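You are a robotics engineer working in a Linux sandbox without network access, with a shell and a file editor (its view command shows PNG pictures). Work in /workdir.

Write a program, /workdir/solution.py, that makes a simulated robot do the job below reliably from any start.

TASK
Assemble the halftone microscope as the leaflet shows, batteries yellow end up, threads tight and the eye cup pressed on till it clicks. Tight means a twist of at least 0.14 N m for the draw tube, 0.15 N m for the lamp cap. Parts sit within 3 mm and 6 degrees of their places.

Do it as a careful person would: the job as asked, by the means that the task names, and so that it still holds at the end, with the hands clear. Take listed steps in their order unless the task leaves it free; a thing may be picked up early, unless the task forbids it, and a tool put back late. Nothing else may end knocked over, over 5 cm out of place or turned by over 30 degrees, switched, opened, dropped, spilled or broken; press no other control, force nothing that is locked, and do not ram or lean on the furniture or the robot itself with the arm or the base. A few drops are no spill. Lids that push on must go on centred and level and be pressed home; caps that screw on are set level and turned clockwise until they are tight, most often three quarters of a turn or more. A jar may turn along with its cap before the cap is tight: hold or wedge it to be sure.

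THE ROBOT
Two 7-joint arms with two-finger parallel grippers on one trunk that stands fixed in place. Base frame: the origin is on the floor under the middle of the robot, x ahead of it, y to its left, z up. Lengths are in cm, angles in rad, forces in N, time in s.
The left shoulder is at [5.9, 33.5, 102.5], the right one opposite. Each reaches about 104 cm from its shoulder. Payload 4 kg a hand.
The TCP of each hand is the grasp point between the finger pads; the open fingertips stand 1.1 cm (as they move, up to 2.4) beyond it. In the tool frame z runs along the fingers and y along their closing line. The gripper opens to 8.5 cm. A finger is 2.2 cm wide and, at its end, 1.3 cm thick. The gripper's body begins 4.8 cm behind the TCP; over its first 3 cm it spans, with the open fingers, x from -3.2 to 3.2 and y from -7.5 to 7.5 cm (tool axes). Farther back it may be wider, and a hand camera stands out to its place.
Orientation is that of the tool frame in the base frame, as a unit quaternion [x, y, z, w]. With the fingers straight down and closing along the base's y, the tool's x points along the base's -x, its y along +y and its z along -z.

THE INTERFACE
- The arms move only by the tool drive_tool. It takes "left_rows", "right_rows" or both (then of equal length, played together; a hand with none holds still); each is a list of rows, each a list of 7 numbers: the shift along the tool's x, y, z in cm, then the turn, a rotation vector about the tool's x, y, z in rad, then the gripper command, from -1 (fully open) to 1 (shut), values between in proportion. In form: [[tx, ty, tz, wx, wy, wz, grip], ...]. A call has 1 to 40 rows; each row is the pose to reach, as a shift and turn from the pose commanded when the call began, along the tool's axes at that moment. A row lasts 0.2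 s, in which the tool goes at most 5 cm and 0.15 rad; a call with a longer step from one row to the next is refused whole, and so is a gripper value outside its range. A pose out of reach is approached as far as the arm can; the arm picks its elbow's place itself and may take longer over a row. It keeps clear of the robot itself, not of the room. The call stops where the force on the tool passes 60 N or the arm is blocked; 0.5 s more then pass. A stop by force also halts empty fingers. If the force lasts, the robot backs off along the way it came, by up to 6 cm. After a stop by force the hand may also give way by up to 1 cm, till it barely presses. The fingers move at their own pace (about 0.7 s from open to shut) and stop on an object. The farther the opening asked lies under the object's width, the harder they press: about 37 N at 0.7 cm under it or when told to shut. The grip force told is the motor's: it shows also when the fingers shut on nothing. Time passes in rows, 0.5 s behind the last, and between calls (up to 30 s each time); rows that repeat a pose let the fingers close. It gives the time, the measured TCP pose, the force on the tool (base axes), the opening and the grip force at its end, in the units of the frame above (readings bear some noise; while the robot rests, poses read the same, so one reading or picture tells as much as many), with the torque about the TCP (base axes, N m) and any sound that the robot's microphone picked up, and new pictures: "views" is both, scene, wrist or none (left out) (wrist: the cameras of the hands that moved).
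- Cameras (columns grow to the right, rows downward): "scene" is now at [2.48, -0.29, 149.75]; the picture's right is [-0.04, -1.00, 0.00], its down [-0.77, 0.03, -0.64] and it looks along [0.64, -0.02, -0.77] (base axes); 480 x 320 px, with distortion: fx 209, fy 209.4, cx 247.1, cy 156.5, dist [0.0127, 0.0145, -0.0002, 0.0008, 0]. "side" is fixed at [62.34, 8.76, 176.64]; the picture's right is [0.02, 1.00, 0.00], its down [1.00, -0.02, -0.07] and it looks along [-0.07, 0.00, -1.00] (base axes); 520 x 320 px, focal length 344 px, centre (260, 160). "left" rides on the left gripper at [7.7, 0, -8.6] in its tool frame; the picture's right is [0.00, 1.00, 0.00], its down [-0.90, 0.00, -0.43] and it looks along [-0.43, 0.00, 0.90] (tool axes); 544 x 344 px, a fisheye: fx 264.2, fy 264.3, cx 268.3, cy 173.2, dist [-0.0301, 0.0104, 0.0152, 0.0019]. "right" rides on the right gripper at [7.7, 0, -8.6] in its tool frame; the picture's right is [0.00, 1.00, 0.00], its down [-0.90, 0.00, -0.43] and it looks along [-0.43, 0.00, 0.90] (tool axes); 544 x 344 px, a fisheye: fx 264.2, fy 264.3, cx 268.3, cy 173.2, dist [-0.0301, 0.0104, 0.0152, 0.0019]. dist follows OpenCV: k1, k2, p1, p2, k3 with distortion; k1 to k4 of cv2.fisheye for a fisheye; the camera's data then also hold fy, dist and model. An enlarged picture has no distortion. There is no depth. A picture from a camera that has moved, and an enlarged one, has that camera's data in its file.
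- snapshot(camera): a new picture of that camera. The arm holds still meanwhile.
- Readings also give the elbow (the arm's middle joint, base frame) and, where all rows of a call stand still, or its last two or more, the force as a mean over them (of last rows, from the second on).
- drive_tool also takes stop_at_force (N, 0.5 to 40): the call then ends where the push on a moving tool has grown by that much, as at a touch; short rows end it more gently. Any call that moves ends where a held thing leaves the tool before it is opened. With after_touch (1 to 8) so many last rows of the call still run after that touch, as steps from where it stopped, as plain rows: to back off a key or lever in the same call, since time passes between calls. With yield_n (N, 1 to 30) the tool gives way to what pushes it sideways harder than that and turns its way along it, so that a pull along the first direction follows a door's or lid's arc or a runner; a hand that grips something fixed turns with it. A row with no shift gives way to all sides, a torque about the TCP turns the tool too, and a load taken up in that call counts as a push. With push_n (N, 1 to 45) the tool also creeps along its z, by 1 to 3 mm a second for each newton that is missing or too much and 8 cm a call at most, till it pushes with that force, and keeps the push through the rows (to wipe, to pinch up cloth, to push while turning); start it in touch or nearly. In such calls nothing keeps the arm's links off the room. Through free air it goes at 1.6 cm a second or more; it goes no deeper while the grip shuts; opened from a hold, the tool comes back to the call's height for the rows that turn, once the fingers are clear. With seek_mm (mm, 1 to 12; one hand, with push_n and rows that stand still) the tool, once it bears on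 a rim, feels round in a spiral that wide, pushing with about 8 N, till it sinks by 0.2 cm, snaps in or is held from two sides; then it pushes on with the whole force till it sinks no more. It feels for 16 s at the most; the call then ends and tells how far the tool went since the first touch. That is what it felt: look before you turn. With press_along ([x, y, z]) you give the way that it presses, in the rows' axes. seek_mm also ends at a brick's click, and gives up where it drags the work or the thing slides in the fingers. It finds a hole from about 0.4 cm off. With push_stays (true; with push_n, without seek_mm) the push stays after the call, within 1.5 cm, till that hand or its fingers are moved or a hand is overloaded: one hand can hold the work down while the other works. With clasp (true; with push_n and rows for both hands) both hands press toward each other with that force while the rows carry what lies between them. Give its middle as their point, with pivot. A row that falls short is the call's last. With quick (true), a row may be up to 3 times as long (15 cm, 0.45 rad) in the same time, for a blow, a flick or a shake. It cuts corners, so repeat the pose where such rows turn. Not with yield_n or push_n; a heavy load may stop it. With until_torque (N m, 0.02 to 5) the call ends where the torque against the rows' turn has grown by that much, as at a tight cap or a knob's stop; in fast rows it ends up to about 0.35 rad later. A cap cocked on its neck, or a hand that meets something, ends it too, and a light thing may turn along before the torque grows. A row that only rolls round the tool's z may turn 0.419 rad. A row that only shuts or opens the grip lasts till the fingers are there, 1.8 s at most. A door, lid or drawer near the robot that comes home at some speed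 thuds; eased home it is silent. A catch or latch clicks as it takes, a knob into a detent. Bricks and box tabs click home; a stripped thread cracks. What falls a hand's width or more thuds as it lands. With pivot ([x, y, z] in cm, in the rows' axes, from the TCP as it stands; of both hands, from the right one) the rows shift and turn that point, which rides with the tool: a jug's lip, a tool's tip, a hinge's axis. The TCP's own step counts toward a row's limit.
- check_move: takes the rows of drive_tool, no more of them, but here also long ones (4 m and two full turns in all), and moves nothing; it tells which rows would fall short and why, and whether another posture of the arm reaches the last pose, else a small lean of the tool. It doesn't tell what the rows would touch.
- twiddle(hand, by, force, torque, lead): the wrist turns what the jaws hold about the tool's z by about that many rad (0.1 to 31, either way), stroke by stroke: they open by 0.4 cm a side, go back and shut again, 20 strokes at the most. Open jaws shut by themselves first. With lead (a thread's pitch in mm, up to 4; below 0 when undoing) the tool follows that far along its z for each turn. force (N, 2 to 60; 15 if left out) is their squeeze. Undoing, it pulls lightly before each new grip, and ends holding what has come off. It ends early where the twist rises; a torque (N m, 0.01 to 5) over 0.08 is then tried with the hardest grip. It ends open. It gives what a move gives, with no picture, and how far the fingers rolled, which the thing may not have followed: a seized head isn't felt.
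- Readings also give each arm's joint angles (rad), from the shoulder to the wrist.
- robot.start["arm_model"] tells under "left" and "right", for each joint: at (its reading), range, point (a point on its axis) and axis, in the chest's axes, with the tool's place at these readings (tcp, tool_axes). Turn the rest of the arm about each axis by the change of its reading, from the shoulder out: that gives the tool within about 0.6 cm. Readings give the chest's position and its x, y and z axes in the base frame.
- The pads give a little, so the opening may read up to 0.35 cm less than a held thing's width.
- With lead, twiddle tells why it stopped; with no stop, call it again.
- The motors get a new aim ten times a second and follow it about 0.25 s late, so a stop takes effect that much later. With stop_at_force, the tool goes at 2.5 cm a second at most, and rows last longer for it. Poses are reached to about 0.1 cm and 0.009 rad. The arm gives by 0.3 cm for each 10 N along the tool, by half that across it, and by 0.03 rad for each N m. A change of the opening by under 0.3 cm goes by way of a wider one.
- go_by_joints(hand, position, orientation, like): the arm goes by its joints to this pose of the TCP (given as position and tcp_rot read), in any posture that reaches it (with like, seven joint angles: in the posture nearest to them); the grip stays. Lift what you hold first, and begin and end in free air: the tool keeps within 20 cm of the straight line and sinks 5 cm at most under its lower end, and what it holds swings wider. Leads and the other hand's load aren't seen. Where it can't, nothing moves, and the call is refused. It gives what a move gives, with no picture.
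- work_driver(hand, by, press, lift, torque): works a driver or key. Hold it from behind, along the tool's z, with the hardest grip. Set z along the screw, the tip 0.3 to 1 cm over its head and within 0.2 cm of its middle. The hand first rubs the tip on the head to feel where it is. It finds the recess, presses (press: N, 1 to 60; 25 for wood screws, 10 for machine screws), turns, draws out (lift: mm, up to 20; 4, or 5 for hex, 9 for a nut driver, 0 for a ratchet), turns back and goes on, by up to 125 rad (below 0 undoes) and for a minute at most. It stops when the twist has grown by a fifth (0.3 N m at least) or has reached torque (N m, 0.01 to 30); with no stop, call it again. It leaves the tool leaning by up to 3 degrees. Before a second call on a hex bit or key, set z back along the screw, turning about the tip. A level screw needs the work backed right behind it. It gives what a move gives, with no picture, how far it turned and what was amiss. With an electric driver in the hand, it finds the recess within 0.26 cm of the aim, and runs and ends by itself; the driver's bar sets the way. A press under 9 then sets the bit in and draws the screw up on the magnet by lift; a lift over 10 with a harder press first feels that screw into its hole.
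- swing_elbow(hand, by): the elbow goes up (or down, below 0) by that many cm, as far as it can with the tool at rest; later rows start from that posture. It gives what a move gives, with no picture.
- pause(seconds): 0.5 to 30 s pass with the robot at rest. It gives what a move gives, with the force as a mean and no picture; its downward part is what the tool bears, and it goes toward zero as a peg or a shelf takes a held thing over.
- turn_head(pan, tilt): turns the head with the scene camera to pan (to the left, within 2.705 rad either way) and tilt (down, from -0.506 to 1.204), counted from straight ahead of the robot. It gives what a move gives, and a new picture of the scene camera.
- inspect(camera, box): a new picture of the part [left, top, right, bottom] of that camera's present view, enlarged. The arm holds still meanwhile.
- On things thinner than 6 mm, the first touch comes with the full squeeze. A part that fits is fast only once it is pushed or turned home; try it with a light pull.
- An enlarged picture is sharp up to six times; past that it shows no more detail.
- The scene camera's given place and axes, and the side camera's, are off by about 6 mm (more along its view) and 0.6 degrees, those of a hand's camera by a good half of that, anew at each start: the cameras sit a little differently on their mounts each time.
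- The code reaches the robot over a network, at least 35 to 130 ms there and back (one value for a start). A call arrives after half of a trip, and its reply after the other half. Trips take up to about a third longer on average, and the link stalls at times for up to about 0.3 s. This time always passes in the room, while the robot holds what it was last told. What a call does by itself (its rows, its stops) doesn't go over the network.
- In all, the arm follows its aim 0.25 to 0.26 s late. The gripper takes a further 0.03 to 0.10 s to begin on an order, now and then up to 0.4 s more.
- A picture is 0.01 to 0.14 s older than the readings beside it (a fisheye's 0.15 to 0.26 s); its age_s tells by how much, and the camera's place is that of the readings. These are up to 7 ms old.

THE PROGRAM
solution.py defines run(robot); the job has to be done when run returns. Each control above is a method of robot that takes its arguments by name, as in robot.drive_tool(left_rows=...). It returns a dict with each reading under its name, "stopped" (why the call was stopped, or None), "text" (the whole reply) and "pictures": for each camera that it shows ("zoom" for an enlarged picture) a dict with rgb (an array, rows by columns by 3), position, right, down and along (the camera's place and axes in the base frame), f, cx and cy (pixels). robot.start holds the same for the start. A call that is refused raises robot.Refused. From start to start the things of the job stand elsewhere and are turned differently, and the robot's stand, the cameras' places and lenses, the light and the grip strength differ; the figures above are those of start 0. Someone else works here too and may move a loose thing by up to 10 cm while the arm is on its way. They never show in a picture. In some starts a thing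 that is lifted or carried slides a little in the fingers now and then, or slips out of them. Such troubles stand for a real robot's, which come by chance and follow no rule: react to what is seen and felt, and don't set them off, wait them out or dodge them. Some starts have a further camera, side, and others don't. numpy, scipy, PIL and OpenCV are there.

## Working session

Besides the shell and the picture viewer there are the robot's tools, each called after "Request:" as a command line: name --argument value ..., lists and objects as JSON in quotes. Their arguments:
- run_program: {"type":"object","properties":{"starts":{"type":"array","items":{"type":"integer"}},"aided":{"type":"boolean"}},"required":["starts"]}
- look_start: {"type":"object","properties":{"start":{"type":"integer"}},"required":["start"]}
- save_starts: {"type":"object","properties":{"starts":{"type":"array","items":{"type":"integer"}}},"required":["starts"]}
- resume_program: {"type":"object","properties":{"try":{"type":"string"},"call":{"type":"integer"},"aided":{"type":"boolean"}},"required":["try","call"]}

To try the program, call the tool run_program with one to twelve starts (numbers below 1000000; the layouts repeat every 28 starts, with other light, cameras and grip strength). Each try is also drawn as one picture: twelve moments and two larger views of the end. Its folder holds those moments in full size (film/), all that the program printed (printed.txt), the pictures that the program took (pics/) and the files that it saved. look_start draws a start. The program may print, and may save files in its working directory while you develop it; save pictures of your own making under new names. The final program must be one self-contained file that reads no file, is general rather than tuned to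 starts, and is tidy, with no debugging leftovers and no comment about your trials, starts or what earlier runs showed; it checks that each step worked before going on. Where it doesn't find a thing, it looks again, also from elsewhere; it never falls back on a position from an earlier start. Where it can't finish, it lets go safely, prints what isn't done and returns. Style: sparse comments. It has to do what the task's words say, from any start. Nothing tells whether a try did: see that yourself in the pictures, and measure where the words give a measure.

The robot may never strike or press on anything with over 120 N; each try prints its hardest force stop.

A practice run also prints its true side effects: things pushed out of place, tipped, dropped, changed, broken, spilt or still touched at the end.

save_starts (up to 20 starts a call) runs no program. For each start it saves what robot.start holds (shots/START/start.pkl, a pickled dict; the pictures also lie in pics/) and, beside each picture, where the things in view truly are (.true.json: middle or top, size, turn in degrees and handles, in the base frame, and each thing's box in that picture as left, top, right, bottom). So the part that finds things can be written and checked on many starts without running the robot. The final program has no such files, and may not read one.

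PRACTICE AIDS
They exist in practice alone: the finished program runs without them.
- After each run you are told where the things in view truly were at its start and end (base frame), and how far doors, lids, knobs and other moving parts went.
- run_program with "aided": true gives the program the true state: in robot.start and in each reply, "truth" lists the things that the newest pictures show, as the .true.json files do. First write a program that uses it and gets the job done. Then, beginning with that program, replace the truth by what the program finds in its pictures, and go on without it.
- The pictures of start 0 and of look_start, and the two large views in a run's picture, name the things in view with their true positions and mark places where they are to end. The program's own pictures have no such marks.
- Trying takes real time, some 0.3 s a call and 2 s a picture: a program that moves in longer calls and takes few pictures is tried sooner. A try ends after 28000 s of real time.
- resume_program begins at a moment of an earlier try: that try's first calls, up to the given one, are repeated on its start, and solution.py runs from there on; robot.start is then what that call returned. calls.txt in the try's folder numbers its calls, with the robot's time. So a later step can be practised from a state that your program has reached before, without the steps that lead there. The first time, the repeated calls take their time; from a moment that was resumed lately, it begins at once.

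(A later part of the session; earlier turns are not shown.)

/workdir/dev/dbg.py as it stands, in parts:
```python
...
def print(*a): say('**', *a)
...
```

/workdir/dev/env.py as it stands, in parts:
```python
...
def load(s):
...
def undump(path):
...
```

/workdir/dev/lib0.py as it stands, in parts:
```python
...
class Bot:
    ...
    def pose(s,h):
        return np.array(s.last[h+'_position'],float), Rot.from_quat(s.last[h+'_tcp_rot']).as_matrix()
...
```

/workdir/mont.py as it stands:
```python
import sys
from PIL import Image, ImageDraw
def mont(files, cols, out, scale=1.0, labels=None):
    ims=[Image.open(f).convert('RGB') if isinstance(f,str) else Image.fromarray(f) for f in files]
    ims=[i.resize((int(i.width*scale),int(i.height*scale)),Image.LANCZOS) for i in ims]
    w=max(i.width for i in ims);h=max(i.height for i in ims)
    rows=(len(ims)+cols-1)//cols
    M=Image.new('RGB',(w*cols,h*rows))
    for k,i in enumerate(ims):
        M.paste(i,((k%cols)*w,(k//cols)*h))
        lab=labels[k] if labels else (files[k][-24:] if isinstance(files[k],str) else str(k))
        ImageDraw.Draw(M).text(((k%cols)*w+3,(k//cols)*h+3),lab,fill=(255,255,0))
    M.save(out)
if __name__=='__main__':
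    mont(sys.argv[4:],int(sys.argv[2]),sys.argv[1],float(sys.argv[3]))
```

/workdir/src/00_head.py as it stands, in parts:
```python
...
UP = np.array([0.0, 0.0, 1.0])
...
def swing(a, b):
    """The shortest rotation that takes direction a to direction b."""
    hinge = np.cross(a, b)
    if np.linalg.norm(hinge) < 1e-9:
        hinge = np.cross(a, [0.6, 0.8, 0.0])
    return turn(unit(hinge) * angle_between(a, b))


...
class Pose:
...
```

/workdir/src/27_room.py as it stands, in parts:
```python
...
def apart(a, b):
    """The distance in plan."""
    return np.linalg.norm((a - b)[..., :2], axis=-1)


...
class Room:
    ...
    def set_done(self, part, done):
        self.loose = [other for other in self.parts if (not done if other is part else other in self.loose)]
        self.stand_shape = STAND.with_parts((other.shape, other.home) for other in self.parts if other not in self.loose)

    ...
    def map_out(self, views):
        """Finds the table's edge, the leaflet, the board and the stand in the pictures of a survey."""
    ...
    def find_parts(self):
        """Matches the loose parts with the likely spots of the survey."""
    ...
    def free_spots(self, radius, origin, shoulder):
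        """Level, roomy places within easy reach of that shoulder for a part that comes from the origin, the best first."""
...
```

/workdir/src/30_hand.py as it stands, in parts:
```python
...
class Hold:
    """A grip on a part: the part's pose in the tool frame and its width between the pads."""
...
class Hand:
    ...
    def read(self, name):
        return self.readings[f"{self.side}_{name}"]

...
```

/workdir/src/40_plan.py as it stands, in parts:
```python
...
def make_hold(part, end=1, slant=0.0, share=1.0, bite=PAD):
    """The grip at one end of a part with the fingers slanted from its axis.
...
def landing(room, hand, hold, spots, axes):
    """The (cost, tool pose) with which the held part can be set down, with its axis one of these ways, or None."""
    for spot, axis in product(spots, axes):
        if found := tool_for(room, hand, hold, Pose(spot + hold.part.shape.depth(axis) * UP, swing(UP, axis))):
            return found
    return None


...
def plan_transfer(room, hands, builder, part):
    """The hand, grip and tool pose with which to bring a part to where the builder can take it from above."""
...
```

```bash
cd /workdir; cat src/50_job.py
```

```text
# ---------------------------------------------------------------- the job

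ALL_ROUND = (0.4, 0.8, 24), (0.4, 0.25, 17), (1.8, 0.5, 22), (3.1, 0.4, 24), (1.0, 0.3, 30), (4.6, 0.5, 20)
TWO_SIDES = (0.4, 0.55, 25), (1.5, 0.55, 25)
FROM_ABOVE = (0.4, 0.2, 20), (2.6, 0.2, 20)
ASLANT = (0.4, 0.75, 22), (1.8, 0.65, 22)
EASY_REACH, TIGHT, TRIES = 66.5, 0.18, 10


class Job:
    def __init__(self, robot):
        readings = dict(robot.start)
        self.hands = [Hand(robot, side, readings) for side in ("left", "right")]
        self.mishaps = Trouble, robot.Refused, ValueError, cv2.error
        self.room, self.builder, self.surveys, self.mapped = Room(), None, 0, False

    def travel(self, hand, goal):
        for other in self.hands:
            if other is not hand:
                self.park(other)
        hand.move(*route(self.room, hand, goal))

    def park(self, hand):
        if np.linalg.norm(hand.pose.p - hand.rest.p) > 2:
            hand.move(*route(self.room, hand, hand.rest))

    def look(self, hand, point, span, wishes, screens=()):
        views = []
        for pose in viewpoints(self.room, hand, point, wishes, screens):
            self.travel(hand, pose)
            views.append(hand.picture(point, span))
        if len(views) < 2:
            raise Trouble(f"the {hand.side} hand cannot get a good look")
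        return views

    def lose_track(self, what):
        self.mapped = False
        raise Trouble(f"the {what} is not where it was")

    # Finding things

    def survey(self):
        """Pictures the whole table, from other places each time, and finds everything on it."""
        room, views = self.room, []
        jitter = np.random.default_rng(self.surveys).uniform(-4, 4, 2) * (self.surveys > 0)
        self.surveys += 1
        for hand in self.hands:
            hand.set_opening(FULL_OPENING)
            across = hand.shoulder[1] + hand.sign * np.array([13, -2, -17, -32])
            for x, y, pitch in [(57, y, 0.3) for y in across] + [(75, y, 0.5) for y in across[::-1]]:
                point = room.on_table(np.array([x, y]) + jitter, 1)
                for pose in viewpoints(room, hand, point, [(0.4, pitch, 41)], ()):
                    self.travel(hand, pose)
                    views.append(hand.picture(point, (24, 17)))
        room.map_out(views)
        self.builder = min(self.hands, key=lambda hand: apart(hand.shoulder, room.stand.p))
        self.measure_stand()
        if room.board:
            lens = next((hand.lens for hand in self.hands if not hand.lens.known), None)
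            room.board, _ = refine([view for view in views if apart(view.camera.p, room.board.p) < 45], BOARD,
                                   Pose(room.on_table(room.board.p), room.board.R), SLIDING,
                                   (0.8, 0.6, 0.45, 0.3, 0.2, 0.15), lens)
        room.find_parts()
        self.mapped = True

    def measure_stand(self):
        """Finds the stand's exact pose; the first time, also the builder's camera mount and the table's height."""
        room, lens = self.room, self.builder.lens
        middle = room.stand.to_base(np.array([(BARREL_X + LAMP_X) / 2, 0, 8.5]))
        if lens.known:
            if not room.follow_stand(self.look(self.builder, middle, 7, ALL_ROUND[::2]), room.stand_shape):
                self.lose_track("stand")
            return
        pose, met = calibrate(self.look(self.builder, middle, 6.5, ALL_ROUND), room.stand_shape, room.stand, STAND.members[1:], LEVEL)
        if met < 0.35:
            lens.mount = Pose(np.zeros(3))
            self.lose_track("stand")
        room.stand, room.table, lens.play = pose, pose.p[2], 0.08

    def locate(self, part):
        """Finds the part's exact pose, and gives the close views of it."""
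        room = self.room
        for _ in range(4):
            if not part.pose:
                break
            spot = part.pose.p
            hand = min(self.hands, key=lambda hand: max(apart(spot, hand.shoulder), 69) + 0.1 * (hand is not self.builder))
            self.learn_mount(hand)
            views = self.look(hand, spot, 5, TWO_SIDES, room.obstacles(spot))
            seen = room.identify(views, part.shape, spot)
            was_sure = room.forget(spot, part.shape) > SURE + 0.1
            if seen.score > SURE:
                pose = room.at_rest(views, seen.shape, seen.pose)
                room.confirm(seen.shape, pose)
                if seen.shape is part.shape:
                    part.pose = pose
                    return views
            elif was_sure:
                break
            room.assign()
        part.disturbed = True
        self.lose_track(part.name)

    def learn_mount(self, hand):
        """Calibrates the helper's camera on a part that is within its easy reach."""
        room = self.room
        if hand.lens.known:
            return
        part = min((part for part in room.loose if part.pose),
                   key=lambda part: apart(part.pose.p, hand.shoulder) + 8 * ("black" in part.shape.paints))
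        views = self.look(hand, part.pose.p, 5, ALL_ROUND, room.obstacles(part.pose.p))
        seen = room.identify(views[::2], part.shape, part.pose.p)
        pose, _ = calibrate(views, seen.shape, seen.pose, [(seen.shape, np.zeros(3))], FREE)
        pose = room.at_rest(views, seen.shape, pose)
        pose, met = refine(views, seen.shape, pose, SLIDING if abs(pose.axis[2]) > 0.999 else FREE, lens=hand.lens)
        if met < 0.4:
            hand.lens.mount = Pose(np.zeros(3))
            self.lose_track(part.name)
        hand.lens.play = 0.1

    def look_at_seat(self, part):
        """Sets the part's pose to what its column shows, or to None; gives the views."""
        room = self.room
        views = self.look(self.builder, room.on_column(part, max(part.seat, part.mouth - 1)), 5,
                          FROM_ABOVE if part.sunk > 0 else ASLANT)
        if not room.follow_stand(views, room.stand_shape.with_parts([(part.shape, part.home)])):
            self.measure_stand()
        part.pose = room.at_column(views, part)
        return views

    # Handling

    def close_on(self, hand, hold, tool):
        """Goes the last of the way to the tool pose with care, and shuts the fingers."""
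        hand.shift(tool.p - hand.pose.p, 0.5, stop_at_force=5)
        if np.linalg.norm(tool.p - hand.pose.p) > 0.45:
            raise Trouble(f"the fingers met something on the way to the {hold.part.name}")
        hand.set_opening(0)
        if not hand.grips(hold.width):
            raise Trouble(f"the fingers missed the {hold.part.name}")

    def grip(self, hand, hold, tool, views):
        room, part = self.room, hold.part
        self.learn_mount(hand)
        hand.set_opening(hold.width + SPARE)
        self.travel(hand, tool.shifted(-HOVER * tool.axis))
        view = hand.picture(part.pose.p, 4)
        score, pose = search([view], part.shape, [part.pose], 1.5, [0.0], 60)[0]
        if score < 0.25 or apart(pose.p, part.pose.p) > 0.4:
            raise Trouble(f"the {part.name} has been moved")
        pose = room.at_rest(views + [view], part.shape, part.pose)
        tilt = swing(part.pose.axis, pose.axis)
        tool = Pose(pose.p + tilt @ (tool.p - part.pose.p), tilt @ tool.R)
        hand.move(tool.shifted((1 - HOVER) * tool.axis))
        self.close_on(hand, hold, tool)
        held = hand.pose.inverse() * pose
        hand.hold = Hold(part, Pose(held.p * [1, 0, 1], swing(UP, held.axis * [1, 0, 1])), hold.width)
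        room.forget(pose.p)
        part.pose = None

    def take(self, hand, hold, tool, views):
        self.grip(hand, hold, tool, views)
        hand.withdraw()

    def check_hold(self, hand):
        """Looks at how the part sits in the fingers now; tells whether that was plain to see."""
        hold = hand.hold
        view = hand.picture((hand.pose * hold.pose).p, 3.5)
        hand.check_load()
        pose, met = in_fingers(view, hold.part.shape, view.tool * hold.pose)
        if met > 0.45:
            hold.pose = view.tool.inverse() * pose
        return met > 0.45

    def let_go(self, hand):
        hand.check_load()
        hand.hold.part.pose = hand.pose * hand.hold.pose
        hand.release()

    def put_down(self, hand):
        """Sets the held part down within the builder's reach."""
        room, hold, part = self.room, hand.hold, hand.hold.part
        spots = room.free_spots(part.shape.radius, (hand.pose * hold.pose).p, self.builder.shoulder)
        while found := next(filter(None, (landing(room, hand, hold, spots, axes) for axes in resting_axes(self.builder))), None):
            place = found[1] * hold.pose
            self.travel(hand, found[1].shifted(-HOVER * found[1].axis))
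            self.check_hold(hand)
            tool = place * hold.pose.inverse()
            hand.move(tool.shifted((1 - HOVER) * tool.axis))
            if not hand.shift(tool.p + 0.8 * UP - hand.pose.p, 0.5, stop_at_force=3):
                hand.shift(-1.8 * UP, 0.2, stop_at_force=3)
            if np.linalg.norm(hand.pose.p - tool.p) < 0.7 or hand.pose.p[2] < tool.p[2]:
                self.let_go(hand)
                return room.confirm(part.shape, part.pose)
            hand.withdraw()
            spots = [spot for spot in spots if apart(spot, place.p) > 4]
        raise Trouble(f"there is no place for the {part.name}")

    def fetch(self, part):
        """Gets the part into the builder's fingers, gripped straight from above."""
        for _ in range(4):
            views = self.locate(part)
            hold = make_hold(part)
            if pick := tool_for(self.room, self.builder, hold, part.pose):
                return self.take(self.builder, hold, pick[1], views)
            hand, hold, tool = plan_transfer(self.room, self.hands, self.builder, part)
            self.take(hand, hold, tool, views)
            self.put_down(hand)
        raise Trouble(f"the {part.name} does not come to stand within reach")

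    def bring_stand_near(self):
        """Slides the stand a little toward the builder, by its lamp tube, if it is at the edge of the arm's reach."""
        room, hand = self.room, self.builder
        beyond = max(apart(room.on_column(part, 0), hand.shoulder) for part in room.loose) - EASY_REACH
        if beyond < 0.7:
            return
        hold, way, tool = plan_pull(room, hand, beyond)
        hand.set_opening(hold.width + SPARE)
        self.travel(hand, tool.shifted(-HOVER * tool.axis))
        self.close_on(hand, hold, tool)
        start = hand.pose.p
        hand.shift(way, 0.3, stop_at_force=20)
        room.stand = room.stand.shifted((hand.pose.p - start) * [1, 1, 0])
        hand.release()
        self.measure_stand()

    # Assembling

    def over_mouth(self, part, gap, twist):
        """The builder's pose that has its part upright and that far over the mouth."""
        held, middle = self.builder.hold.pose, self.room.on_column(part, part.mouth + gap + part.shape.height / 2)
        axes = tool_axes(self.builder.yaw(middle, twist))
        axes = swing(axes @ held.axis, UP) @ axes
        return Pose(middle - axes @ held.p, axes)

    def depth(self, part):
        """How far the held part's lower end is under the mouth."""
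        hand = self.builder
        hand.check_load()
        return self.room.table + part.mouth + part.shape.height / 2 - (hand.pose * hand.hold.pose).p[2]

    def insert(self, part):
        """Brings the held part to its mouth and makes the joint."""
        room, hand = self.room, self.builder
        found = tool_for(room, hand, hand.hold, Pose(room.on_column(part, part.mouth + part.shape.height / 2)), 4)
        if not found:
            raise Trouble("the stand is out of reach")
        twist = hand.twist_and_lean(found[1])[0]
        self.travel(hand, self.over_mouth(part, 4, twist))
        part.disturbed = True
        view = hand.picture(room.stand.to_base(np.array([(BARREL_X + LAMP_X) / 2, 0, 8.0])), 7)
        if not room.follow_stand([view], room.stand_shape):
            self.measure_stand()
            self.travel(hand, self.over_mouth(part, 4, twist))
        if not self.check_hold(hand) or angle_between(hand.hold.pose.axis, -UP) > 0.2:
            raise Trouble(f"the {part.name} sits askew in the fingers")
        goal = self.over_mouth(part, 0.7, twist)
        hand.move(goal, stride=1.0)
        hand.settle(goal)
        self.make_joint(part)

    def make_joint(self, part, back_first=False):
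        """Lowers the held part until it bears, presses or screws it home and lets go."""
        hand = self.builder
        way_in = min(part.sunk + part.shape.height, part.shape.height - part.hold)
        hand.clicked = False
        hand.shift((self.depth(part) - way_in - 0.3) * UP, 0.15, stop_at_force=3)
        if part.joint == "thread":
            self.screw(part, back_first)
        else:
            self.press_in(part, 0.7 * way_in)
        part.fast = True
        self.let_go(hand)

    def press_in(self, part, enough):
        hand = self.builder
        for radius, push in (0, 7), (0.12, 7), (0.22, 7), (0.32, 7), (0.42, 7), (0, 11):
            hand.wiggle(radius, push * (1.6 if part.joint == "click" else 1))
            if self.depth(part) > enough and (hand.clicked or part.joint != "click"):
                return
        if self.depth(part) < enough:
            raise Trouble(f"the {part.name} does not go in")

    def screw(self, part, back_first):
        """Turns the part stroke by stroke until it is tight. Meanwhile the stand bears it, not the hand."""
        hand, hold = self.builder, make_hold(part)
        part.pose, hand.hold = hand.pose * hand.hold.pose, None
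        point = part.pose.p + hold.pose.p[2] * UP
        for sense in [-1] * back_first + [1] * 9:
            self.regrip(hold, point, sense)
            rows = [[0, 0, 0, 0, 0, sense * 0.2 * k, 1] for k in range(1, 9)]
            stiff = any(hand.drive(rows, push_n=5, until_torque=0.14 if sense > 0 else 1)["stopped"] for _ in range(3))
            point[2] = hand.pose.p[2]
            if stiff and sense > 0:
                self.regrip(hold, point, sense)
                if self.tighten() > TIGHT:
                    hand.hold = hold
                    return
        raise Trouble(f"the {part.name} does not get tight")

    def regrip(self, hold, point, sense):
        """Opens the fingers, winds the wrist back for a new stroke and grips again."""
        hand = self.builder
        hand.set_opening(hold.width + SPARE)
        goal = Pose(point, tool_axes(hand.yaw(point, 3 + hand.sign * (0.15 + 2.4 * sense))))
        hand.move(goal)
        hand.settle(goal)
        self.close_on(hand, hold, goal)

    def tighten(self):
        """Turns on in small steps until the twist is well over what is asked, or the pads slip. Gives the twist borne."""
        hand, twists, borne = self.builder, [0.0] * 3, 0.0
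        while len(twists) < 28 and borne < TIGHT + 0.08 and twists[-1] < 2 * TIGHT:
            hand.drive([[0, 0, 0, 0, 0, 0.025 * k, 1] for k in (1, 2)], push_n=6)
            twists.append(hand.read("torque")[2])
            borne = max(borne, np.mean(twists[-4:]), twists[-1] - 0.08)
        return borne

    def advance(self, part):
        """Takes the part one step on from wherever it is; tells whether it is seen to be home."""
        room, hand = self.room, self.builder
        if part.disturbed:
            known, views = part.pose, self.look_at_seat(part)
            if room.is_home(part):
                return True
            was_fast, part.fast = part.fast, False
            if part.pose:
                self.mend(part, views, was_fast)
                return False
            part.pose = known
        self.bring_stand_near()
        self.fetch(part)
        self.insert(part)
        return False

    def mend(self, part, views, was_fast):
        """Takes hold again of a part that is at its mouth but not home. A thread that got tight too soon is backed off."""
        room, hand, hold = self.room, self.builder, make_hold(part)
        on_neck = apart(part.pose.p, room.on_column(part, 0)) < 0.4 and angle_between(part.pose.axis, UP) < 0.15
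        pick = tool_for(room, hand, hold, part.pose) or tool_for(room, hand, hold := make_hold(part, share=0.6), part.pose)
        if not pick:
            raise Trouble(f"the {part.name} is stuck out of the fingers' reach")
        self.grip(hand, hold, pick[1], views)
        if part.joint == "thread" and on_neck:
            self.make_joint(part, back_first=was_fast)
        else:
            hand.withdraw()
            self.insert(part)

    def recover(self):
        """Gets the hands empty, into free air and into their working posture."""
        room = self.room
        for hand in sorted(self.hands, key=lambda hand: -abs(hand.pose.p[1])):
            if hand.hold and hand.is_empty():
                hand.hold, self.mapped = None, False
            if not hand.hold and hand.grip == 1:
                hand.set_opening(hand.opening + SPARE)
            if clearance(room, room.obstacles(), hand.pose, hand.opening, hand.hold) < 2.5:
                hand.shift(-5 * hand.pose.axis, stop_at_force=10)
            if not hand.unwound:
                hand.unwind(room.table + 25)
            if hand.hold:
                self.put_down(hand)

    def install(self, part):
        self.room.set_done(part, False)
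        for _ in range(TRIES):
            try:
                self.recover()
                if not self.mapped:
                    self.survey()
                if self.advance(part):
                    self.room.set_done(part, True)
                    return True
            except self.mishaps as mishap:
                print(f"{part.name}: {mishap}")
        return False

    def run(self):
        """Follows the leaflet. The eye cup, next to which the fingers work last, is checked again at the end."""
        room = self.room
        if not all(self.install(part) for part in room.parts + [part for part in room.parts if part.joint == "click"]):
            print("Not done:", ", ".join(part.name for part in room.loose))
        for step in self.recover, *(partial(self.park, hand) for hand in self.hands):
            try:
                step()
            except self.mishaps as mishap:
                print("While clearing away:", mishap)


def run(robot):
    Job(robot).run()
```

```bash
cd /workdir; cat dev/dbg.py; echo ------; cat dev/env.py; echo -----; cut -c1-200 runs/024_start43/log.txt | head -120
```

```text
import pickle, time, traceback
np.set_printoptions(precision=2, suppress=True, linewidth=250)
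DBG = dict(T={}, t0=time.time(), shots=[], job=None, views=[], last={}, log=[], brief=[])
def extra(r):
    return [l for l in r['text'].split('\n') if l and not l.startswith(('left_','right_','time_s','chest','head','left joints','right joints'))]
def now(): return '%4.0f' % DBG['job'].hands[0].readings['time_s']
def log(*a): DBG['log'].append(' '.join(map(str, (now(), *a))))
def say(*a): log(*a); _print(DBG['log'][-1][:200])
_print = print
def print(*a): say('**', *a)
def note(r):
    new = {}
    for t in r.get('truth') or []: new.setdefault(t['name'].replace('lamp battery', 'battery'), []).append(t)
    DBG['T'].update(new); DBG['last'] = new
def tname(part): return 'battery' if 'battery' in part.name else part.name
def true_near(name, p, last=True):
    ts = (DBG['last'] if last else DBG['T']).get(name, [])
    return min(ts, key=lambda t: np.linalg.norm(np.array(t['centre']) - p)) if ts else None
def terr(name, pose, dz=0):
    t = pose and true_near(name, pose.p)
    return 'no truth' if not t else 'err %s tilt %d/%.0f' % (pose.p + dz * UP - t['centre'], t['tilt'], np.degrees(angle_between(pose.axis, UP)))
def keep(tag, views, things):
    for v in views:
        im = (255 * (v.rgb / 255.) ** 0.7).astype(np.uint8)
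        for sh, po in things:
            _, px, _ = v.outline(sh, po)
            q = np.rint(px[v.inside(px)]).astype(int); im[q[:, 1], q[:, 0]] = (0, 255, 0)
        DBG['shots'].append(tag); cv2.imwrite('fit_%03d_%s.jpg' % (len(DBG['shots']), tag.replace(' ', '_')), im[..., ::-1])
def dump(tag, views, **more):
    DBG['views'].append(dict(tag=tag, t=now(), truth=DBG['last'], views=[dict(jpg=cv2.imencode('.png', v.rgb)[1], told=(v.told.p, v.told.R), f=v.f, centre=v.centre,
        mount=(v.lens.mount.p, v.lens.mount.R), offset=v.lens.offset, cloth=v.lens.cloth, play=v.lens.play, side='left' if v.lens is DBG['job'].hands[0].lens else 'right') for v in views], **more))
def wrap(cls, name):
    def deco(f):
        old = getattr(cls, name)
        setattr(cls, name, lambda self, *a, **k: f(old, self, *a, **k))
    return deco
def pp(pose): return pose and (pose.p, pose.R)
@wrap(Hand, 'call')
def _(old, self, control, **a):
    r = old(self, control, **a)
    ex = [e for e in extra(r) if 'changed by as much' not in e and 'torque grew' not in e]
    if ex: log('   !', self.side, control, [e[:300] for e in ex], r.get(self.side + '_joint angles') if 'reach' in r['text'] else '')
    return r
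class Spy:
    def __init__(self, robot): self._r = robot
    def __getattr__(self, n): return getattr(self._r, n)
    def inspect(self, **a):
        r = self._r.inspect(**a); note(r); return r
@wrap(Room, 'map_out')
def _(old, self, views):
    dump('survey', views); old(self, views)
    log('map', len(views), 'stand', self.stand and self.stand.p, 'board', self.board and self.board.p, 'leaflet', self.leaflet and self.leaflet.p)
@wrap(Room, 'find_parts')
def _(old, self):
    old(self)
    sc = lambda p: [s.score for s in self.sightings if s.pose is p.pose][0]
    log('parts', ' '.join('%s(%.0f,%.0f %.2f)' % (p.name[:5], *p.pose.p[:2], sc(p)) if p.pose else p.name + ' MISSING' for p in self.loose))
@wrap(Room, 'identify')
def _(old, self, views, shape, spot):
    s = old(self, views, shape, spot)
    if s.score < 0.45 or s.shape is not shape:
        say('identify', spot, '%.2f' % s.score, s.shape is shape); keep('identify', views, [(s.shape, s.pose)]); dump('identify', views, spot=spot)
    return s
@wrap(Room, 'follow_stand')
def _(old, self, views, shape):
    was = self.stand; ok = old(self, views, shape)
    if not ok or apart(was.p, self.stand.p) > 0.08: log('  stand', ok, self.stand.p - was.p, terr('microscope stand', self.stand, 5.8))
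    if not ok: dump('stand', views, stand=pp(was), n=9 - len(self.loose))
    return ok
@wrap(Job, 'measure_stand')
def _(old, self):
    old(self); log('stand', self.room.stand.p, terr('microscope stand', self.room.stand, 5.8), self.builder.lens.mount.p)
@wrap(Job, 'learn_mount')
def _(old, self, hand):
    k = hand.lens.known; old(self, hand)
    if not k: log('mount', hand.side, hand.lens.mount.p, rotvec(hand.lens.mount.R) * 1000)
@wrap(Job, 'locate')
def _(old, self, part):
    v = old(self, part); log(part.name, 'at', part.pose.p, terr(tname(part), part.pose)); return v
@wrap(Job, 'grip')
def _(old, self, hand, hold, tool, views):
    old(self, hand, hold, tool, views); h = hand.hold; DBG['force'] = hand.read('finger_force')
    log('  took', hand.side, 'slant %.2f' % angle_between(hold.pose.axis, -UP), 'off', h.pose.p - hold.pose.p, 'w %.2f/%.2f' % (hand.opening, h.width), hand.read('finger_force'), hand.read('joint angles')[:4])
_in_fingers = in_fingers
def in_fingers(view, shape, pose):
    seen, met = _in_fingers(view, shape, pose); hand = [h for h in DBG['job'].hands if h.lens is view.lens][0]
    d = view.tool.R.T @ (seen.p - pose.p)
    (say if met < 0.47 or angle_between(seen.axis, pose.axis) > 0.05 else log)('  hold', hand.hold.part.name, d, 'tip %.2f met %.2f' % (angle_between(seen.axis, pose.axis), met), terr(tname(hand.hold.part), seen))
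    dump('hold', [view], part=hand.hold.part.name, held=pp(hand.hold.pose), tcp=pp(hand.pose), width=hand.opening)
    return seen, met
def sunk(self, part, tag):
    h = self.builder
    log('  ', tag, (h.pose * h.hold.pose).p - part.shape.height / 2 * UP - self.room.on_column(part, part.mouth), 'F', h.read('ft_force'))
@wrap(Job, 'press_in')
def _(old, self, part, enough):
    sunk(self, part, 'touch'); DBG['wig'] = 0
    try: old(self, part, enough)
    finally: sunk(self, part, 'pressed %d' % DBG['wig']); DBG['brief'].append(DBG['wig'])
@wrap(Hand, 'wiggle')
def _(old, self, *a): DBG['wig'] += 1; old(self, *a)
@wrap(Job, 'screw')
def _(old, self, part, back): sunk(self, part, 'touch'); old(self, part, back)
@wrap(Job, 'tighten')
def _(old, self):
    h = self.builder; T = []; drive = h.drive
    def spy(*a, **k):
        r = drive(*a, **k); T.append(h.read('torque')[2]); return r
    h.drive = spy
    try: b = old(self)
    finally: del h.drive
    log('   twists %.2f' % b, 'z %.2f' % h.pose.p[2], ' '.join('%.0f' % (100 * t) for t in T)); DBG['brief'].append('%.2f' % b)
    return b
@wrap(Hand, 'move')
def _(old, self, *goals, **k):
    try: old(self, *goals, **k)
    except Trouble:
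        log('   move', self.side, 'at', self.pose.p, 'goal', goals[-1].p, 'turn', rotvec(self.pose.R.T @ goals[-1].R), self.read('joint angles'), self.read('elbow')); raise
@wrap(Room, 'at_column')
def _(old, self, views, part):
    global polish
    S = []; p = polish
    def polish(*a, **k):
        r = p(*a, **k); S.append(r[0]); return r
    try: return old(self, views, part)
    finally: polish = p; DBG['score'] = max(S)
@wrap(Job, 'look_at_seat')
def _(old, self, part):
    views = old(self, part); home = Pose(self.room.on_column(part, part.seat)); ok = self.room.is_home(part)
    (log if ok else say)('  seat', part.name, ok, '%.2f' % DBG['score'], part.pose and part.pose.p - home.p, part.pose and 'tilt %.2f' % angle_between(part.pose.axis, UP), 'home', terr(tname(part), home))
    dump('seat', views, part=part.name, stand=pp(self.room.stand), n=self.room.parts.index(part))
    return views
@wrap(Job, 'advance')
def _(old, self, part):
    try: return old(self, part)
    except Trouble: raise
    except Exception: log(traceback.format_exc()); raise
def run(robot):
    job = DBG['job'] = Job(Spy(robot)); note(robot.start)
    try: job.run()
    finally:
        say('end: loose %d, grip %s, %s, real %.0f s cpu %.0f' % (len(job.room.loose), DBG.get('force'), ' '.join(map(str, DBG['brief'])), time.time() - DBG['t0'], time.process_time()))
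        open('log.txt', 'w').write('\n'.join(DBG['log']) + '\n'); pickle.dump(DBG['views'], open('views.pkl', 'wb'))
------
import glob,pickle,sys,time
sys.path[:0]=['/workdir']
from mont import mont
for _f in sorted(glob.glob('/workdir/src/*.py')): exec(compile(open(_f).read(),_f,'exec'))
np.set_printoptions(precision=3, suppress=True, linewidth=160)
def draw(v,things,zoom=1,gamma=0.7,step=0.08,crop=None):
    im=(255*(v.rgb/255.)**gamma).astype(np.uint8)
    im=cv2.resize(im,None,fx=zoom,fy=zoom,interpolation=cv2.INTER_CUBIC)
    for sh,po in things:
        _,px,_=v.outline(sh,po)
        for u in px[v.inside(px)]:
            q=np.rint((u+0.5)*zoom-0.5).astype(int); im[q[1],q[0]]=(0,255,0) 
    if crop:
        c=np.rint(v.project(things[0][1].p)*zoom).astype(int); im=np.pad(im,((crop,crop),(crop,crop),(0,0)))
        c=np.clip(c,0,np.array(im.shape[1::-1])-2*crop); im=im[c[1]:c[1]+2*crop,c[0]:c[0]+2*crop]
    return np.ascontiguousarray(im)
def fit_outline(sets,shape,iters=5,reach=0.08):
    """sets: (view, pose); prints where each corner's circle is found"""
    for j,(r,z) in enumerate(shape.outline):
        if r==0: continue
        x=np.array([r,z])
        for it in range(iters):
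            A=[];B=[];W=[]
            for v,po in sets:
                out=heading(np.linspace(0,6.283,120,endpoint=False)); keep=shape.seen(r*out+z*UP,po.to_own(v.camera.p)); out=out[keep]
                if not len(out): continue
                P=x[0]*out+x[1]*UP; pr=lambda Q:v.project(po.to_base(Q)); px=pr(P)
                n=unit(pr(P+1e-3*np.cross(UP,out))-px)[:,::-1]*[1,-1]; sc=v.scale(po.p)
                f,c=v.nearest_edges(px,n,reach*sc*(1 if it<2 else 0.6))
                A.append(np.c_[((pr(P+1e-3*out)-px)*n).sum(1),((pr(P+1e-3*UP)-px)*n).sum(1)]*1e3/sc);B.append(f/sc);W.append(c)
            if not A: break
            A=np.concatenate(A);B=np.concatenate(B);W=np.concatenate(W); w=W/(1+(B/0.025)**2)
            x=x+np.linalg.solve(A.T@(A*w[:,None])+0.5*np.eye(2),A.T@(w*B))
        else: print('  %.3f %.3f -> %.3f %.3f  n %d met %.2f'%(r,z+shape.height/2,x[0],x[1]+shape.height/2,len(W),(W*np.exp(-(B/0.02)**2)).mean()))
import json
def loadv(path,lens):
    d=json.load(open(path.replace('.png','.json'))); d['rgb']=cv2.imread(path)[...,::-1].copy(); return View(d,lens)
def bundle(views,things,free_f=False,rounds=6):
    """poses, mount and every corner free"""
    lens=views[0].lens; n=len(things); f0=[v.f for v in views]
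    outl=[sh.outline.copy() for sh,_ in things]; sizes=[o.size for o in outl]
    x=np.r_[lens.mount.p,rotvec(lens.mount.R),0,np.concatenate([p.p for _,p in things]),np.concatenate([o.ravel() for o in outl])]; x0=x.copy()
    def un(x):
        lens.mount=Pose(x[:3],turn(x[3:6]))
        for v,f in zip(views,f0): v.f=f*(1+x[6])
        return x[7:7+3*n].reshape(n,3),[o.reshape(-1,2) for o in np.split(x[7+3*n:],np.cumsum(sizes)[:-1])]
    out0=heading(np.linspace(0,6.283,60,endpoint=False))
    for it in range(rounds):
        P,O=un(x); obs=[]
        for v in views:
            for k,(sh,_) in enumerate(things):
                J=[];U=[]
                for j,(r,z) in enumerate(sh.outline):
                    o=out0[sh.seen(r*out0+z*UP,v.camera.p-P[k])]
                    if r>0: J+=[j]*len(o); U.append(o)
                J=np.array(J);U=np.concatenate(U); X=P[k]+O[k][J,:1]*U+O[k][J,1:]*UP; px=v.project(X); sc=v.scale(P[k])
                nn=unit(v.project(X+1e-3*np.cross(UP,U))-px)[:,::-1]*[1,-1]
                f,c=v.nearest_edges(px,nn,max(2,0.05*sc)); obs.append((v,k,J,U,px+f[:,None]*nn,nn,np.sqrt(c)))
        def res(x):
            P,O=un(x)
            return np.r_[np.concatenate([((v.project(P[k]+O[k][J,:1]*U+O[k][J,1:]*UP)-u)*nn).sum(1)*w for v,k,J,U,u,nn,w in obs]),(x-x0)[7+3*n:]/0.05,x[6]*(10 if free_f else 1e6),x[:3]/0.3]
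        x=least_squares(res,x,loss='cauchy',f_scale=0.7,x_scale='jac',max_nfev=12).x; r=res(x)
    P,O=un(x); print('mount',x[:3],x[3:6]*1000,'f',x[6],'med',np.median(abs(r[r!=0]))); print(P)
    return P,O
DATA={int(p.split('start')[1].split('/')[0]):p for p in glob.glob('/workdir/runs/01[78]_start*/data.pkl')}
NAME={'lamp battery':'battery'}
def load(s):
    d=pickle.load(open(DATA[s],'rb')); lens={k:Lens() for k in ('left','right')}; V=[]
    for e in d['D']:
        v=View(e['pic'],lens[e['side']]); v.tag,v.side,v.P,v.tcp=e['tag'],e['side'],e['P'],Pose(e['p'],e['R']); V.append(v)
    for k in lens: lens[k].offset=np.mean([(v.told*CAMERA.inverse()).p-v.tcp.p for v in V if v.side==k],axis=0)
    T=[]
    for t in d['T']:
        t=dict(t); t['name']=NAME.get(t['name'],t['name']); t['centre']=np.array(t['centre'])
        if not any(u['name']==t['name'] and np.linalg.norm(u['centre']-t['centre'])<1 for u in T): T.append(t)
    return V,T,lens
def sheet(ims,cols,out,w=None):
    h=max(i.shape[0] for i in ims); W=max(i.shape[1] for i in ims)
    ims=[np.pad(i if i.ndim==3 else np.dstack([i]*3),((0,h-i.shape[0]),(0,W-i.shape[1]),(0,0))) for i in ims]
    ims+=[np.zeros_like(ims[0])]*(-len(ims)%cols)
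    im=np.vstack([np.hstack(ims[k:k+cols]) for k in range(0,len(ims),cols)])
    if w: im=cv2.resize(im,None,fx=w/im.shape[1],fy=w/im.shape[1],interpolation=cv2.INTER_AREA)
    cv2.imwrite(out,im[...,::-1])
def loadc(s):
    """calibrated views, and the things with their fitted poses"""
    V,T,L=load(s); r=pickle.load(open('/workdir/dev/fits2.pkl','rb'))[s]
    L['right'].mount=Pose(*r['mount']); L['left'].mount=Pose(*r['lmount'])
    for t in r['things']:
        t['pose']=Pose(t['p'],t['R']); t['views']=[v for v in V if v.tag.endswith(t['name']) and np.linalg.norm(v.P-t['true'])<0.5]
    return V,T,L,r

SHAPES={'objective lens':LENS,'spacer ring':SPACER,'scale ring':SCALE,'draw tube':DRAW_TUBE,'eyepiece':EYEPIECE,'eye cup':EYE_CUP,'battery':BATTERY,'lamp cap':LAMP_CAP}
def true_board(T):
    bd=[t for t in T if 'board' in t['name']][0]; return Pose(np.r_[bd['centre'][:2],74.],turn(UP*np.radians(bd['yaw']+90)))
def true_stand(T):
    st=[t for t in T if 'stand' in t['name']][0]; return Pose(np.r_[st['centre'][:2],74.],turn(UP*np.radians(st['yaw'])))
def loadr(s):
    V,T,L=load(s); c=pickle.load(open('/workdir/dev/cal%d.pkl'%s,'rb'))
    for k,l in L.items(): l.mount=Pose(*c['L'][k][:2]); l.cloth=c['L'][k][2]
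    L['right'].play=0.08; L['left'].play=0.2
    r=Room(); r.log=[]; r.stand=Pose(*c['stand']); r.board=Pose(*c['board']); r.leaflet=Pose(*c['leaflet']); r.inland=c['inland']; r.table=r.stand.p[2]
    r.chart=Chart([v for v in V if v.tag=='survey'],r.table+1.2)
    return V,T,L,r

def undump(path):
    out=[]
    for e in pickle.load(open(path,'rb')):
        L={}; vs=[]
        for d in e['views']:
            l=L.setdefault(d['side'],Lens(Pose(*d['mount']),d['offset'],d['cloth'],d['play']))
            R=d['told'][1]
            v=View(dict(rgb=cv2.imdecode(d['jpg'],1),right=R[:,0],down=R[:,1],along=R[:,2],position=d['told'][0],f=d['f'],cx=d['centre'][0]+.5,cy=d['centre'][1]+.5),l); v.side=d['side']; vs.append(v)
        e['views']=vs; e['L']=L; out.append(e)
    return out
def gam(v,g=0.7): return (255*(v.rgb/255.)**g).astype(np.uint8)
-----
  56 map 16 stand [ 74.22 -26.64  74.  ] board [69.14  9.09 74.  ] leaflet [103.86  -2.02  84.19]
 100 stand [ 74.09 -26.57  73.99] no truth [ 0.06  0.27 -0.57]
 100 parts objec(59,22 0.63) space(62,-14 0.82) scale(78,-8 0.66) draw (82,12 0.40) eyepi(66,20 0.61) eye c(60,-3 0.83) first(63,5 0.40) secon(75,26 0.48) lamp (60,10 0.72)
 162   stand True [ 0.96 -0.54  0.  ] no truth
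 162 stand [ 71.47 -27.33  73.99] no truth [ 0.06  0.27 -0.57]
 193 mount left [-0.12 -0.36  0.57] [4.05 4.03 1.57]
 212 objective lens at [58.82 22.07 75.59] no truth
 229   took left slant 0.00 off [ 0.04 -0.    0.2 ] w 2.37/2.40 31.4 [-0.099, 0.908, -0.529, 1.489]
 237   hold objective lens [-0.   -0.   -0.03] tip 0.00 met 0.63 no truth
 263 objective lens at [61.65 -9.26 74.69] no truth
 274   took right slant 0.00 off [ 0.15 -0.   -0.06] w 2.42/2.40 31.5 [0.283, 0.993, -0.239, 1.204]
 282   hold objective lens [ 0.   -0.    0.03] tip 0.00 met 0.77 no truth
 293    touch [-0.02  0.   -0.68] F [-1.0, 0.1, 0.0]
 297    pressed 1 [ 0.03 -0.02 -0.68] F [-1.5, -0.1, 6.3]
 310   seat objective lens True 0.57 [0.02 0.01 0.05] tilt 0.01 home no truth
 338   stand True [ 0.32 -0.17 -0.  ] no truth
 338 stand [ 70.96 -27.48  73.99] no truth [ 0.06  0.27 -0.57]
 351 spacer ring at [ 61.93 -14.23  74.69] no truth
 363   took right slant 0.00 off [-0.06 -0.    0.  ] w 2.41/2.40 31.4 [0.094, 1.004, -0.469, 1.269]
 370   hold spacer ring [-0.   -0.    0.04] tip 0.00 met 0.67 no truth
 382    touch [ 0.01  0.05 -0.26] F [0.1, -0.7, 0.0]
 387    pressed 1 [ 0.03  0.04 -0.74] F [-4.1, -1.5, 6.3]
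 398   seat spacer ring True 0.59 [-0.02 -0.02  0.03] tilt 0.01 home no truth
 409 scale ring at [78.26 -7.93 74.69] no truth
 433   took left slant 0.45 off [-0.23  0.   -0.02] w 2.37/2.40 31.8 [0.379, 1.358, -0.201, 0.428]
 439   hold scale ring [ 0.05 -0.   -0.09] tip 0.00 met 0.57 no truth
 467 scale ring at [ 67.68 -10.25  74.69] no truth
 478   took right slant 0.00 off [ 0.04  0.   -0.02] w 2.36/2.40 31.9 [0.241, 1.119, -0.286, 0.918]
 486   hold scale ring [ 0.   -0.    0.02] tip 0.00 met 0.77 no truth
 496    touch [ 0.05  0.05 -0.25] F [-0.2, -0.8, 0.7]
 500    pressed 1 [ 0.03  0.04 -0.7 ] F [-3.1, -2.3, 6.7]
 512   seat scale ring True 0.78 [0.   0.01 0.02] tilt 0.01 home no truth
 528 draw tube at [81.59 11.76 76.39] no truth
 544   took left slant 0.30 off [ 0.03  0.   -0.11] w 3.10/3.04 31.3 [0.246, 1.269, -0.419, 0.567]
 551   hold draw tube [-0.01 -0.   -0.04] tip 0.00 met 0.49 no truth
 577 draw tube at [ 67.38 -10.28  76.39] no truth
 591   took right slant 0.00 off [0.09 0.   0.15] w 3.08/3.04 31.8 [0.232, 1.091, -0.318, 0.916]
 598   hold draw tube [ 0.   -0.   -0.02] tip 0.00 met 0.61 no truth
 611    touch [-0.06 -0.01 -0.28] F [-0.5, -1.0, 0.2]
 744    twists 0.38 z 85.92 6 2 21 20 23 25 24 31 46
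 756   seat draw tube True 0.63 [-0.04  0.05  0.1 ] tilt 0.01 home no truth
 772 eyepiece at [65.73 20.17 76.89] no truth
 787   took left slant 0.00 off [ 0.07  0.   -0.1 ] w 2.90/2.88 31.7 [0.033, 0.991, -0.387, 1.161]
 789 ** eyepiece: there is no place for the eyepiece
 790 ** eyepiece: there is no place for the eyepiece
 791 ** eyepiece: there is no place for the eyepiece
 793 ** eyepiece: there is no place for the eyepiece
 794 ** eyepiece: there is no place for the eyepiece
 795 ** eyepiece: there is no place for the eyepiece
 796 ** eyepiece: there is no place for the eyepiece
 798 ** eyepiece: there is no place for the eyepiece
 799 ** eyepiece: there is no place for the eyepiece
 800 ** eyepiece: there is no place for the eyepiece
 800 ** Not done: eyepiece, eye cup, first battery, second battery, lamp cap
 802 ** While clearing away: there is no place for the eyepiece
 806 end: loose 5, grip 31.7, 1 1 1 0.38, real 841 s cpu 141
```

```bash
cd /workdir; ls runs/024_start43 runs/024_start43/* | head -40; cat dev/b1.py; cat dev/lay.py
```

```text
runs/024_start43/calls.txt
runs/024_start43/film.png
runs/024_start43/log.txt
runs/024_start43/printed.txt
runs/024_start43/solution.py
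runs/024_start43/views.pkl

runs/024_start43:
calls.txt
film.png
log.txt
printed.txt
solution.py
views.pkl
exec(open('/workdir/dev/env.py').read())
class R:
    start=pickle.load(open('/workdir/shots/0/start.pkl','rb'))
import multiprocessing as mp
F=pickle.load(open('/workdir/dev/fits2.pkl','rb'))
def one(s):
    V,T,L,r=loadr(s); out=[]
    H=[Hand(R,k,dict(R.start)) for k in ('left','right')]; b=H[1]
    th=list(F[s]['things'])
    for p in r.loose:
        t=[t for t in th if SHAPES[t['name']] is p.shape]
        if not t: continue
        t=t[0]; th=[u for u in th if u is not t]; ax=t['R'][:,2]
        if p.shape in RINGS and ax[2]<0: ax=-ax
        p.pose=Pose(t['p'],swing(UP,ax if ax[2]<0.99 else UP))
    for p in list(r.loose):
        if not p.pose: out.append('%d %s none'%(s,p.name)); continue
        t0=time.time(); hold=make_hold(p); pick=tool_for(r,b,hold,p.pose)
        if pick: txt='direct %.2f'%pick[0]
        else:
            try:
                h,hold,tool=plan_transfer(r,H,b,p); sp=r.free_spots(p.shape.radius,p.pose.p,b.shoulder); d=landing(r,h,hold,sp,[UP])
                txt='%s slant %.2f cost %.2f pick %.2f twist %.1f -> %s'%(h.side,angle_between(hold.pose.axis,-UP),hold.cost,tool_for(r,h,hold,p.pose)[0],h.twist_and_lean(tool)[0],d and ((d[1]*hold.pose).p,round(d[0],2)))
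            except Trouble as e: txt=str(e)
        if not pick or pick[0]>0.3: out.append('%d %s %s T%.0f %s %.1fs'%(s,p.name,p.pose.p,np.degrees(angle_between(p.pose.axis,UP)),txt,time.time()-t0))
        r.loose.remove(p); r.stand_shape=r.stand_shape.with_part(p.shape,p.home)
    return '\n'.join(out)
if __name__=='__main__':
    with mp.Pool(2) as p:
        for o in p.imap(one,list(map(int,sys.argv[1:])) or sorted(DATA)): print(o,flush=True)
import json,glob,sys
for s in sorted(int(p.split('/')[1]) for p in glob.glob('shots/*')):
    T={}
    for f in glob.glob('shots/%d/pics/*.true.json'%s):
        for t in json.load(open(f))['things']: T[(t['name'],tuple(t['centre']))]=t
    sh={'microscope stand':'ST','microscope parts board':'BD','objective lens':'len','spacer ring':'spa','scale ring':'sca','draw tube':'drw','eyepiece':'eyp','eye cup':'cup','lamp battery':'bat','lamp cap':'cap'}
    o=list(sh)
    print(s,' '.join('%s(%.0f,%.0f%s)'%(sh.get(t['name'],t['name']),*t['centre'][:2],(' y%d'%t['yaw'] if t['name'].startswith('micro') else '')+(' T%d'%t['tilt'] if t['tilt'] else '')) for t in sorted(T.values(),key=lambda t:o.index(t['name']) if t['name'] in o else 99)))
```

```bash
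cd /workdir; cat > dev/d1.py <<'EOF'
exec(open('/workdir/dev/env.py').read())
class R:
    start=pickle.load(open('/workdir/shots/0/start.pkl','rb'))
E=undump('runs/024_start43/views.pkl')
sv=[e for e in E if e['tag']=='survey'][0]
last=[e for e in E if e['tag']=='seat'][-1]
lh=[e for e in E if e['tag']=='hold' and 'left' in e['L']][-1]
for k,l in sv['L'].items():
    l.mount=(last if k=='right' else lh)['L'][k].mount; l.play=0.1
r=Room(); r.map_out(sv['views']); r.find_parts()
r.stand=Pose(*last['stand'])
for p in r.parts[:4]: r.set_done(p,True)
H=[Hand(R,k,dict(R.start)) for k in ('left','right')]; b=H[1]
p=r.parts[4]; p.pose=Pose(np.array([65.73,20.17,76.89]))
print([ (q.name,q.pose.p) for q in r.loose])
sp=r.free_spots(p.shape.radius,p.pose.p,b.shoulder)
hold=make_hold(p)
for s in sp: 
    print(s, apart(s,H[0].shoulder), apart(s,b.shoulder), landing(r,H[0],hold,[s],[UP]) is not None)
h,hold,tool=plan_transfer(r,H,b,p); print(h.side,hold.pose,hold.cost)
held=Hold(p,Pose(hold.pose.p+[0.07,0,-0.1],hold.pose.R),hold.width)
p.pose=None
for s in sp: 
    print(s, landing(r,H[0],held,[s],[UP]) is not None)
held=Hold(p,Pose(hold.pose.p+[0.07,0,-0.1],swing(UP,-UP+[0.003,0,0])),hold.width)
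for s in sp: 
    print(s, landing(r,H[0],held,[s],[UP]) is not None)
print(hold.pose.R, held.pose.R)
EOF
OMP_NUM_THREADS=1 python dev/d1.py
```

```text
[('eyepiece', array([65.73, 20.17, 76.89])), ('eye cup', array([60.312, -3.078, 75.7  ])), ('first battery', array([63.484,  5.003, 77.68 ])), ('second battery', array([74.579, 25.657, 76.7  ])), ('lamp cap', array([60.12 , 10.281, 75.95 ]))]
[ 67.25 -10.25  74.  ] 75.40753410634775 65.66038150970492 False
[ 64.5 -14.5  74. ] 75.80561456778779 61.657243694475994 False
[ 62. -19.  74.] 76.89051436945913 57.99918706326839 False
[ 59.5 -13.   74. ] 71.01564053080139 57.43897370253058 False
[ 67.75 -42.75  74.  ] 98.23714267017338 62.59868768592517 False
[ 59.5 -23.5  74. ] 78.2994968055351 54.58200894067568 False
[ 70.   -47.25  74.  ] 103.15504689543793 65.61892409968331 False
[ 63.25 -40.25  74.  ] 93.480351946278 57.806623322937654 False
[ 69.25 -16.25  74.  ] 80.60605560378202 65.71183835504831 False
[ 68. -52.  74.] 105.72828949718235 64.85742594337214 False
left Pose(p=array([0.6  , 0.   , 2.668]), R=array([[-1.,  0.,  0.],
       [ 0.,  1.,  0.],
       [-0.,  0., -1.]])) 0.18000000000000002
[ 67.25 -10.25  74.  ] False
[ 64.5 -14.5  74. ] False
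[ 62. -19.  74.] False
[ 59.5 -13.   74. ] True
[ 67.75 -42.75  74.  ] False
[ 59.5 -23.5  74. ] False
[ 70.   -47.25  74.  ] False
[ 63.25 -40.25  74.  ] False
[ 69.25 -16.25  74.  ] False
[ 68. -52.  74.] False
[ 67.25 -10.25  74.  ] False
[ 64.5 -14.5  74. ] False
[ 62. -19.  74.] False
[ 59.5 -13.   74. ] True
[ 67.75 -42.75  74.  ] False
[ 59.5 -23.5  74. ] False
[ 70.   -47.25  74.  ] False
[ 63.25 -40.25  74.  ] False
[ 69.25 -16.25  74.  ] False
[ 68. -52.  74.] False
[[-1.  0.  0.]
 [ 0.  1.  0.]
 [-0.  0. -1.]] [[-1.    -0.     0.003]
 [ 0.     1.     0.   ]
 [-0.003  0.    -1.   ]]
```

```bash
cd /workdir; for s in 2 3 4 5 7 9 14; do echo "== $s"; grep -E "\*\*|!|stand (True|False)|identify|move" runs/024_start$s/log.txt | cut -c1-210; done; echo; grep -h "seat" runs/024_*/log.txt | awk '{n=$3" "$4; for(i=1;i<=NF;i++) if($i=="True"||$i=="False"){print n, $i, $(i+1)}}' | sort | awk '{k=$1" "$2; a[k]=a[k]" "$4} END{for(k in a) print k":"a[k]}'; grep -h " hold " runs/024_*/log.txt | sed -E 's/.*hold ([a-z ]+) \[.*met ([0-9.]+).*/\1:\2/' | sort | awk -F: '{a[$1]=a[$1]" "$2} END{for(k in a) print k":"a[k]}'
```

```text
== 2
 802    ! right drive_tool ['heard: snap'] 
== 3
 194    ! left drive_tool ['stopped in row 9 (left hand): the held thing left the tool; the commanded pose is now the measured one'] 
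 194    move left at [67.24  4.87 84.67] goal [ 59.27 -12.23  84.04] turn [ 0.   -0.    2.07] [0.314, 1.096, -0.386, 0.728, 0.351, 1.361, 0.428] [41.81, 21.83, 121.99]
 194 ** objective lens: the left hand was stopped: stopped in row 9 (left hand): the held thing left the tool; the commanded pose is now the measured one
 903    ! right drive_tool ['heard: snap'] 
== 4
 283 ** scale ring: the fingers missed the scale ring
 293 identify [54.57  6.8  75.54] 0.03 True
 293 ** scale ring: the scale ring is not where it was
 799    ! right drive_tool ['heard: snap'] 
 811   stand True [ 0.04 -0.08 -0.  ] no truth
== 5
 494 ** draw tube: the draw tube has been moved
 501 identify [60.04  4.63 77.26] 0.03 True
 501 ** draw tube: the draw tube is not where it was
1006    ! right drive_tool ['heard: snap'] 
== 7
 876    ! right drive_tool ['heard: snap'] 
== 9
 228 ** objective lens: the fingers missed the objective lens
 242 identify [78.73 11.99 74.63] 0.02 True
 242 ** objective lens: the objective lens is not where it was
 966    ! right drive_tool ['heard: snap'] 
== 14
 463 ** draw tube: the fingers missed the draw tube
 473 identify [ 65.04 -13.99  76.4 ] 0.04 True
 473 ** draw tube: the draw tube is not where it was
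1049    ! right drive_tool ['heard: snap'] 

objective lens: 0.22 0.57 0.65 0.66 0.67 0.68 0.68 0.68 0.76
draw tube: 0.14 0.15 0.58 0.59 0.59 0.61 0.62 0.62 0.63 0.63
eye cup: 0.68 0.70 0.72 0.72 0.73 0.73 0.73 0.73 0.73 0.74 0.74 0.74 0.74 0.75
second battery: 0.45 0.47 0.49 0.50 0.52 0.52 0.55
first battery: 0.30 0.30 0.32 0.32 0.33 0.33 0.35
spacer ring: 0.57 0.57 0.57 0.59 0.59 0.59 0.60 0.60
scale ring: 0.16 0.61 0.67 0.67 0.74 0.75 0.76 0.77 0.78
lamp cap: 0.59 0.61 0.61 0.62 0.63 0.65 0.66
eyepiece True: 0.71 0.73 0.74 0.75 0.75 0.76 0.76
objective lens: 0.63 0.68 0.70 0.75 0.75 0.76 0.77 0.79 0.79 0.80 0.81 0.82 0.84 0.86
draw tube: 0.49 0.55 0.57 0.59 0.61 0.64 0.64 0.66 0.66 0.67 0.67 0.68 0.69 0.74
eye cup: 0.56 0.58 0.61 0.63 0.68 0.68 0.69 0.70 0.71 0.76
second battery: 0.62 0.63 0.67 0.70 0.71 0.73 0.74 0.74 0.78 0.79 0.79
first battery: 0.64 0.69 0.71 0.71 0.72 0.72 0.75 0.77 0.80
eyepiece: 0.57 0.60 0.65 0.65 0.67 0.75 0.76 0.77 0.77 0.78 0.80 0.81 0.81
spacer ring: 0.64 0.65 0.67 0.72 0.72 0.72 0.73 0.73 0.76
scale ring: 0.57 0.70 0.71 0.73 0.73 0.77 0.77 0.78 0.79 0.79 0.81 0.82 0.85
lamp cap: 0.68 0.69 0.69 0.70 0.71 0.71 0.72 0.74
```

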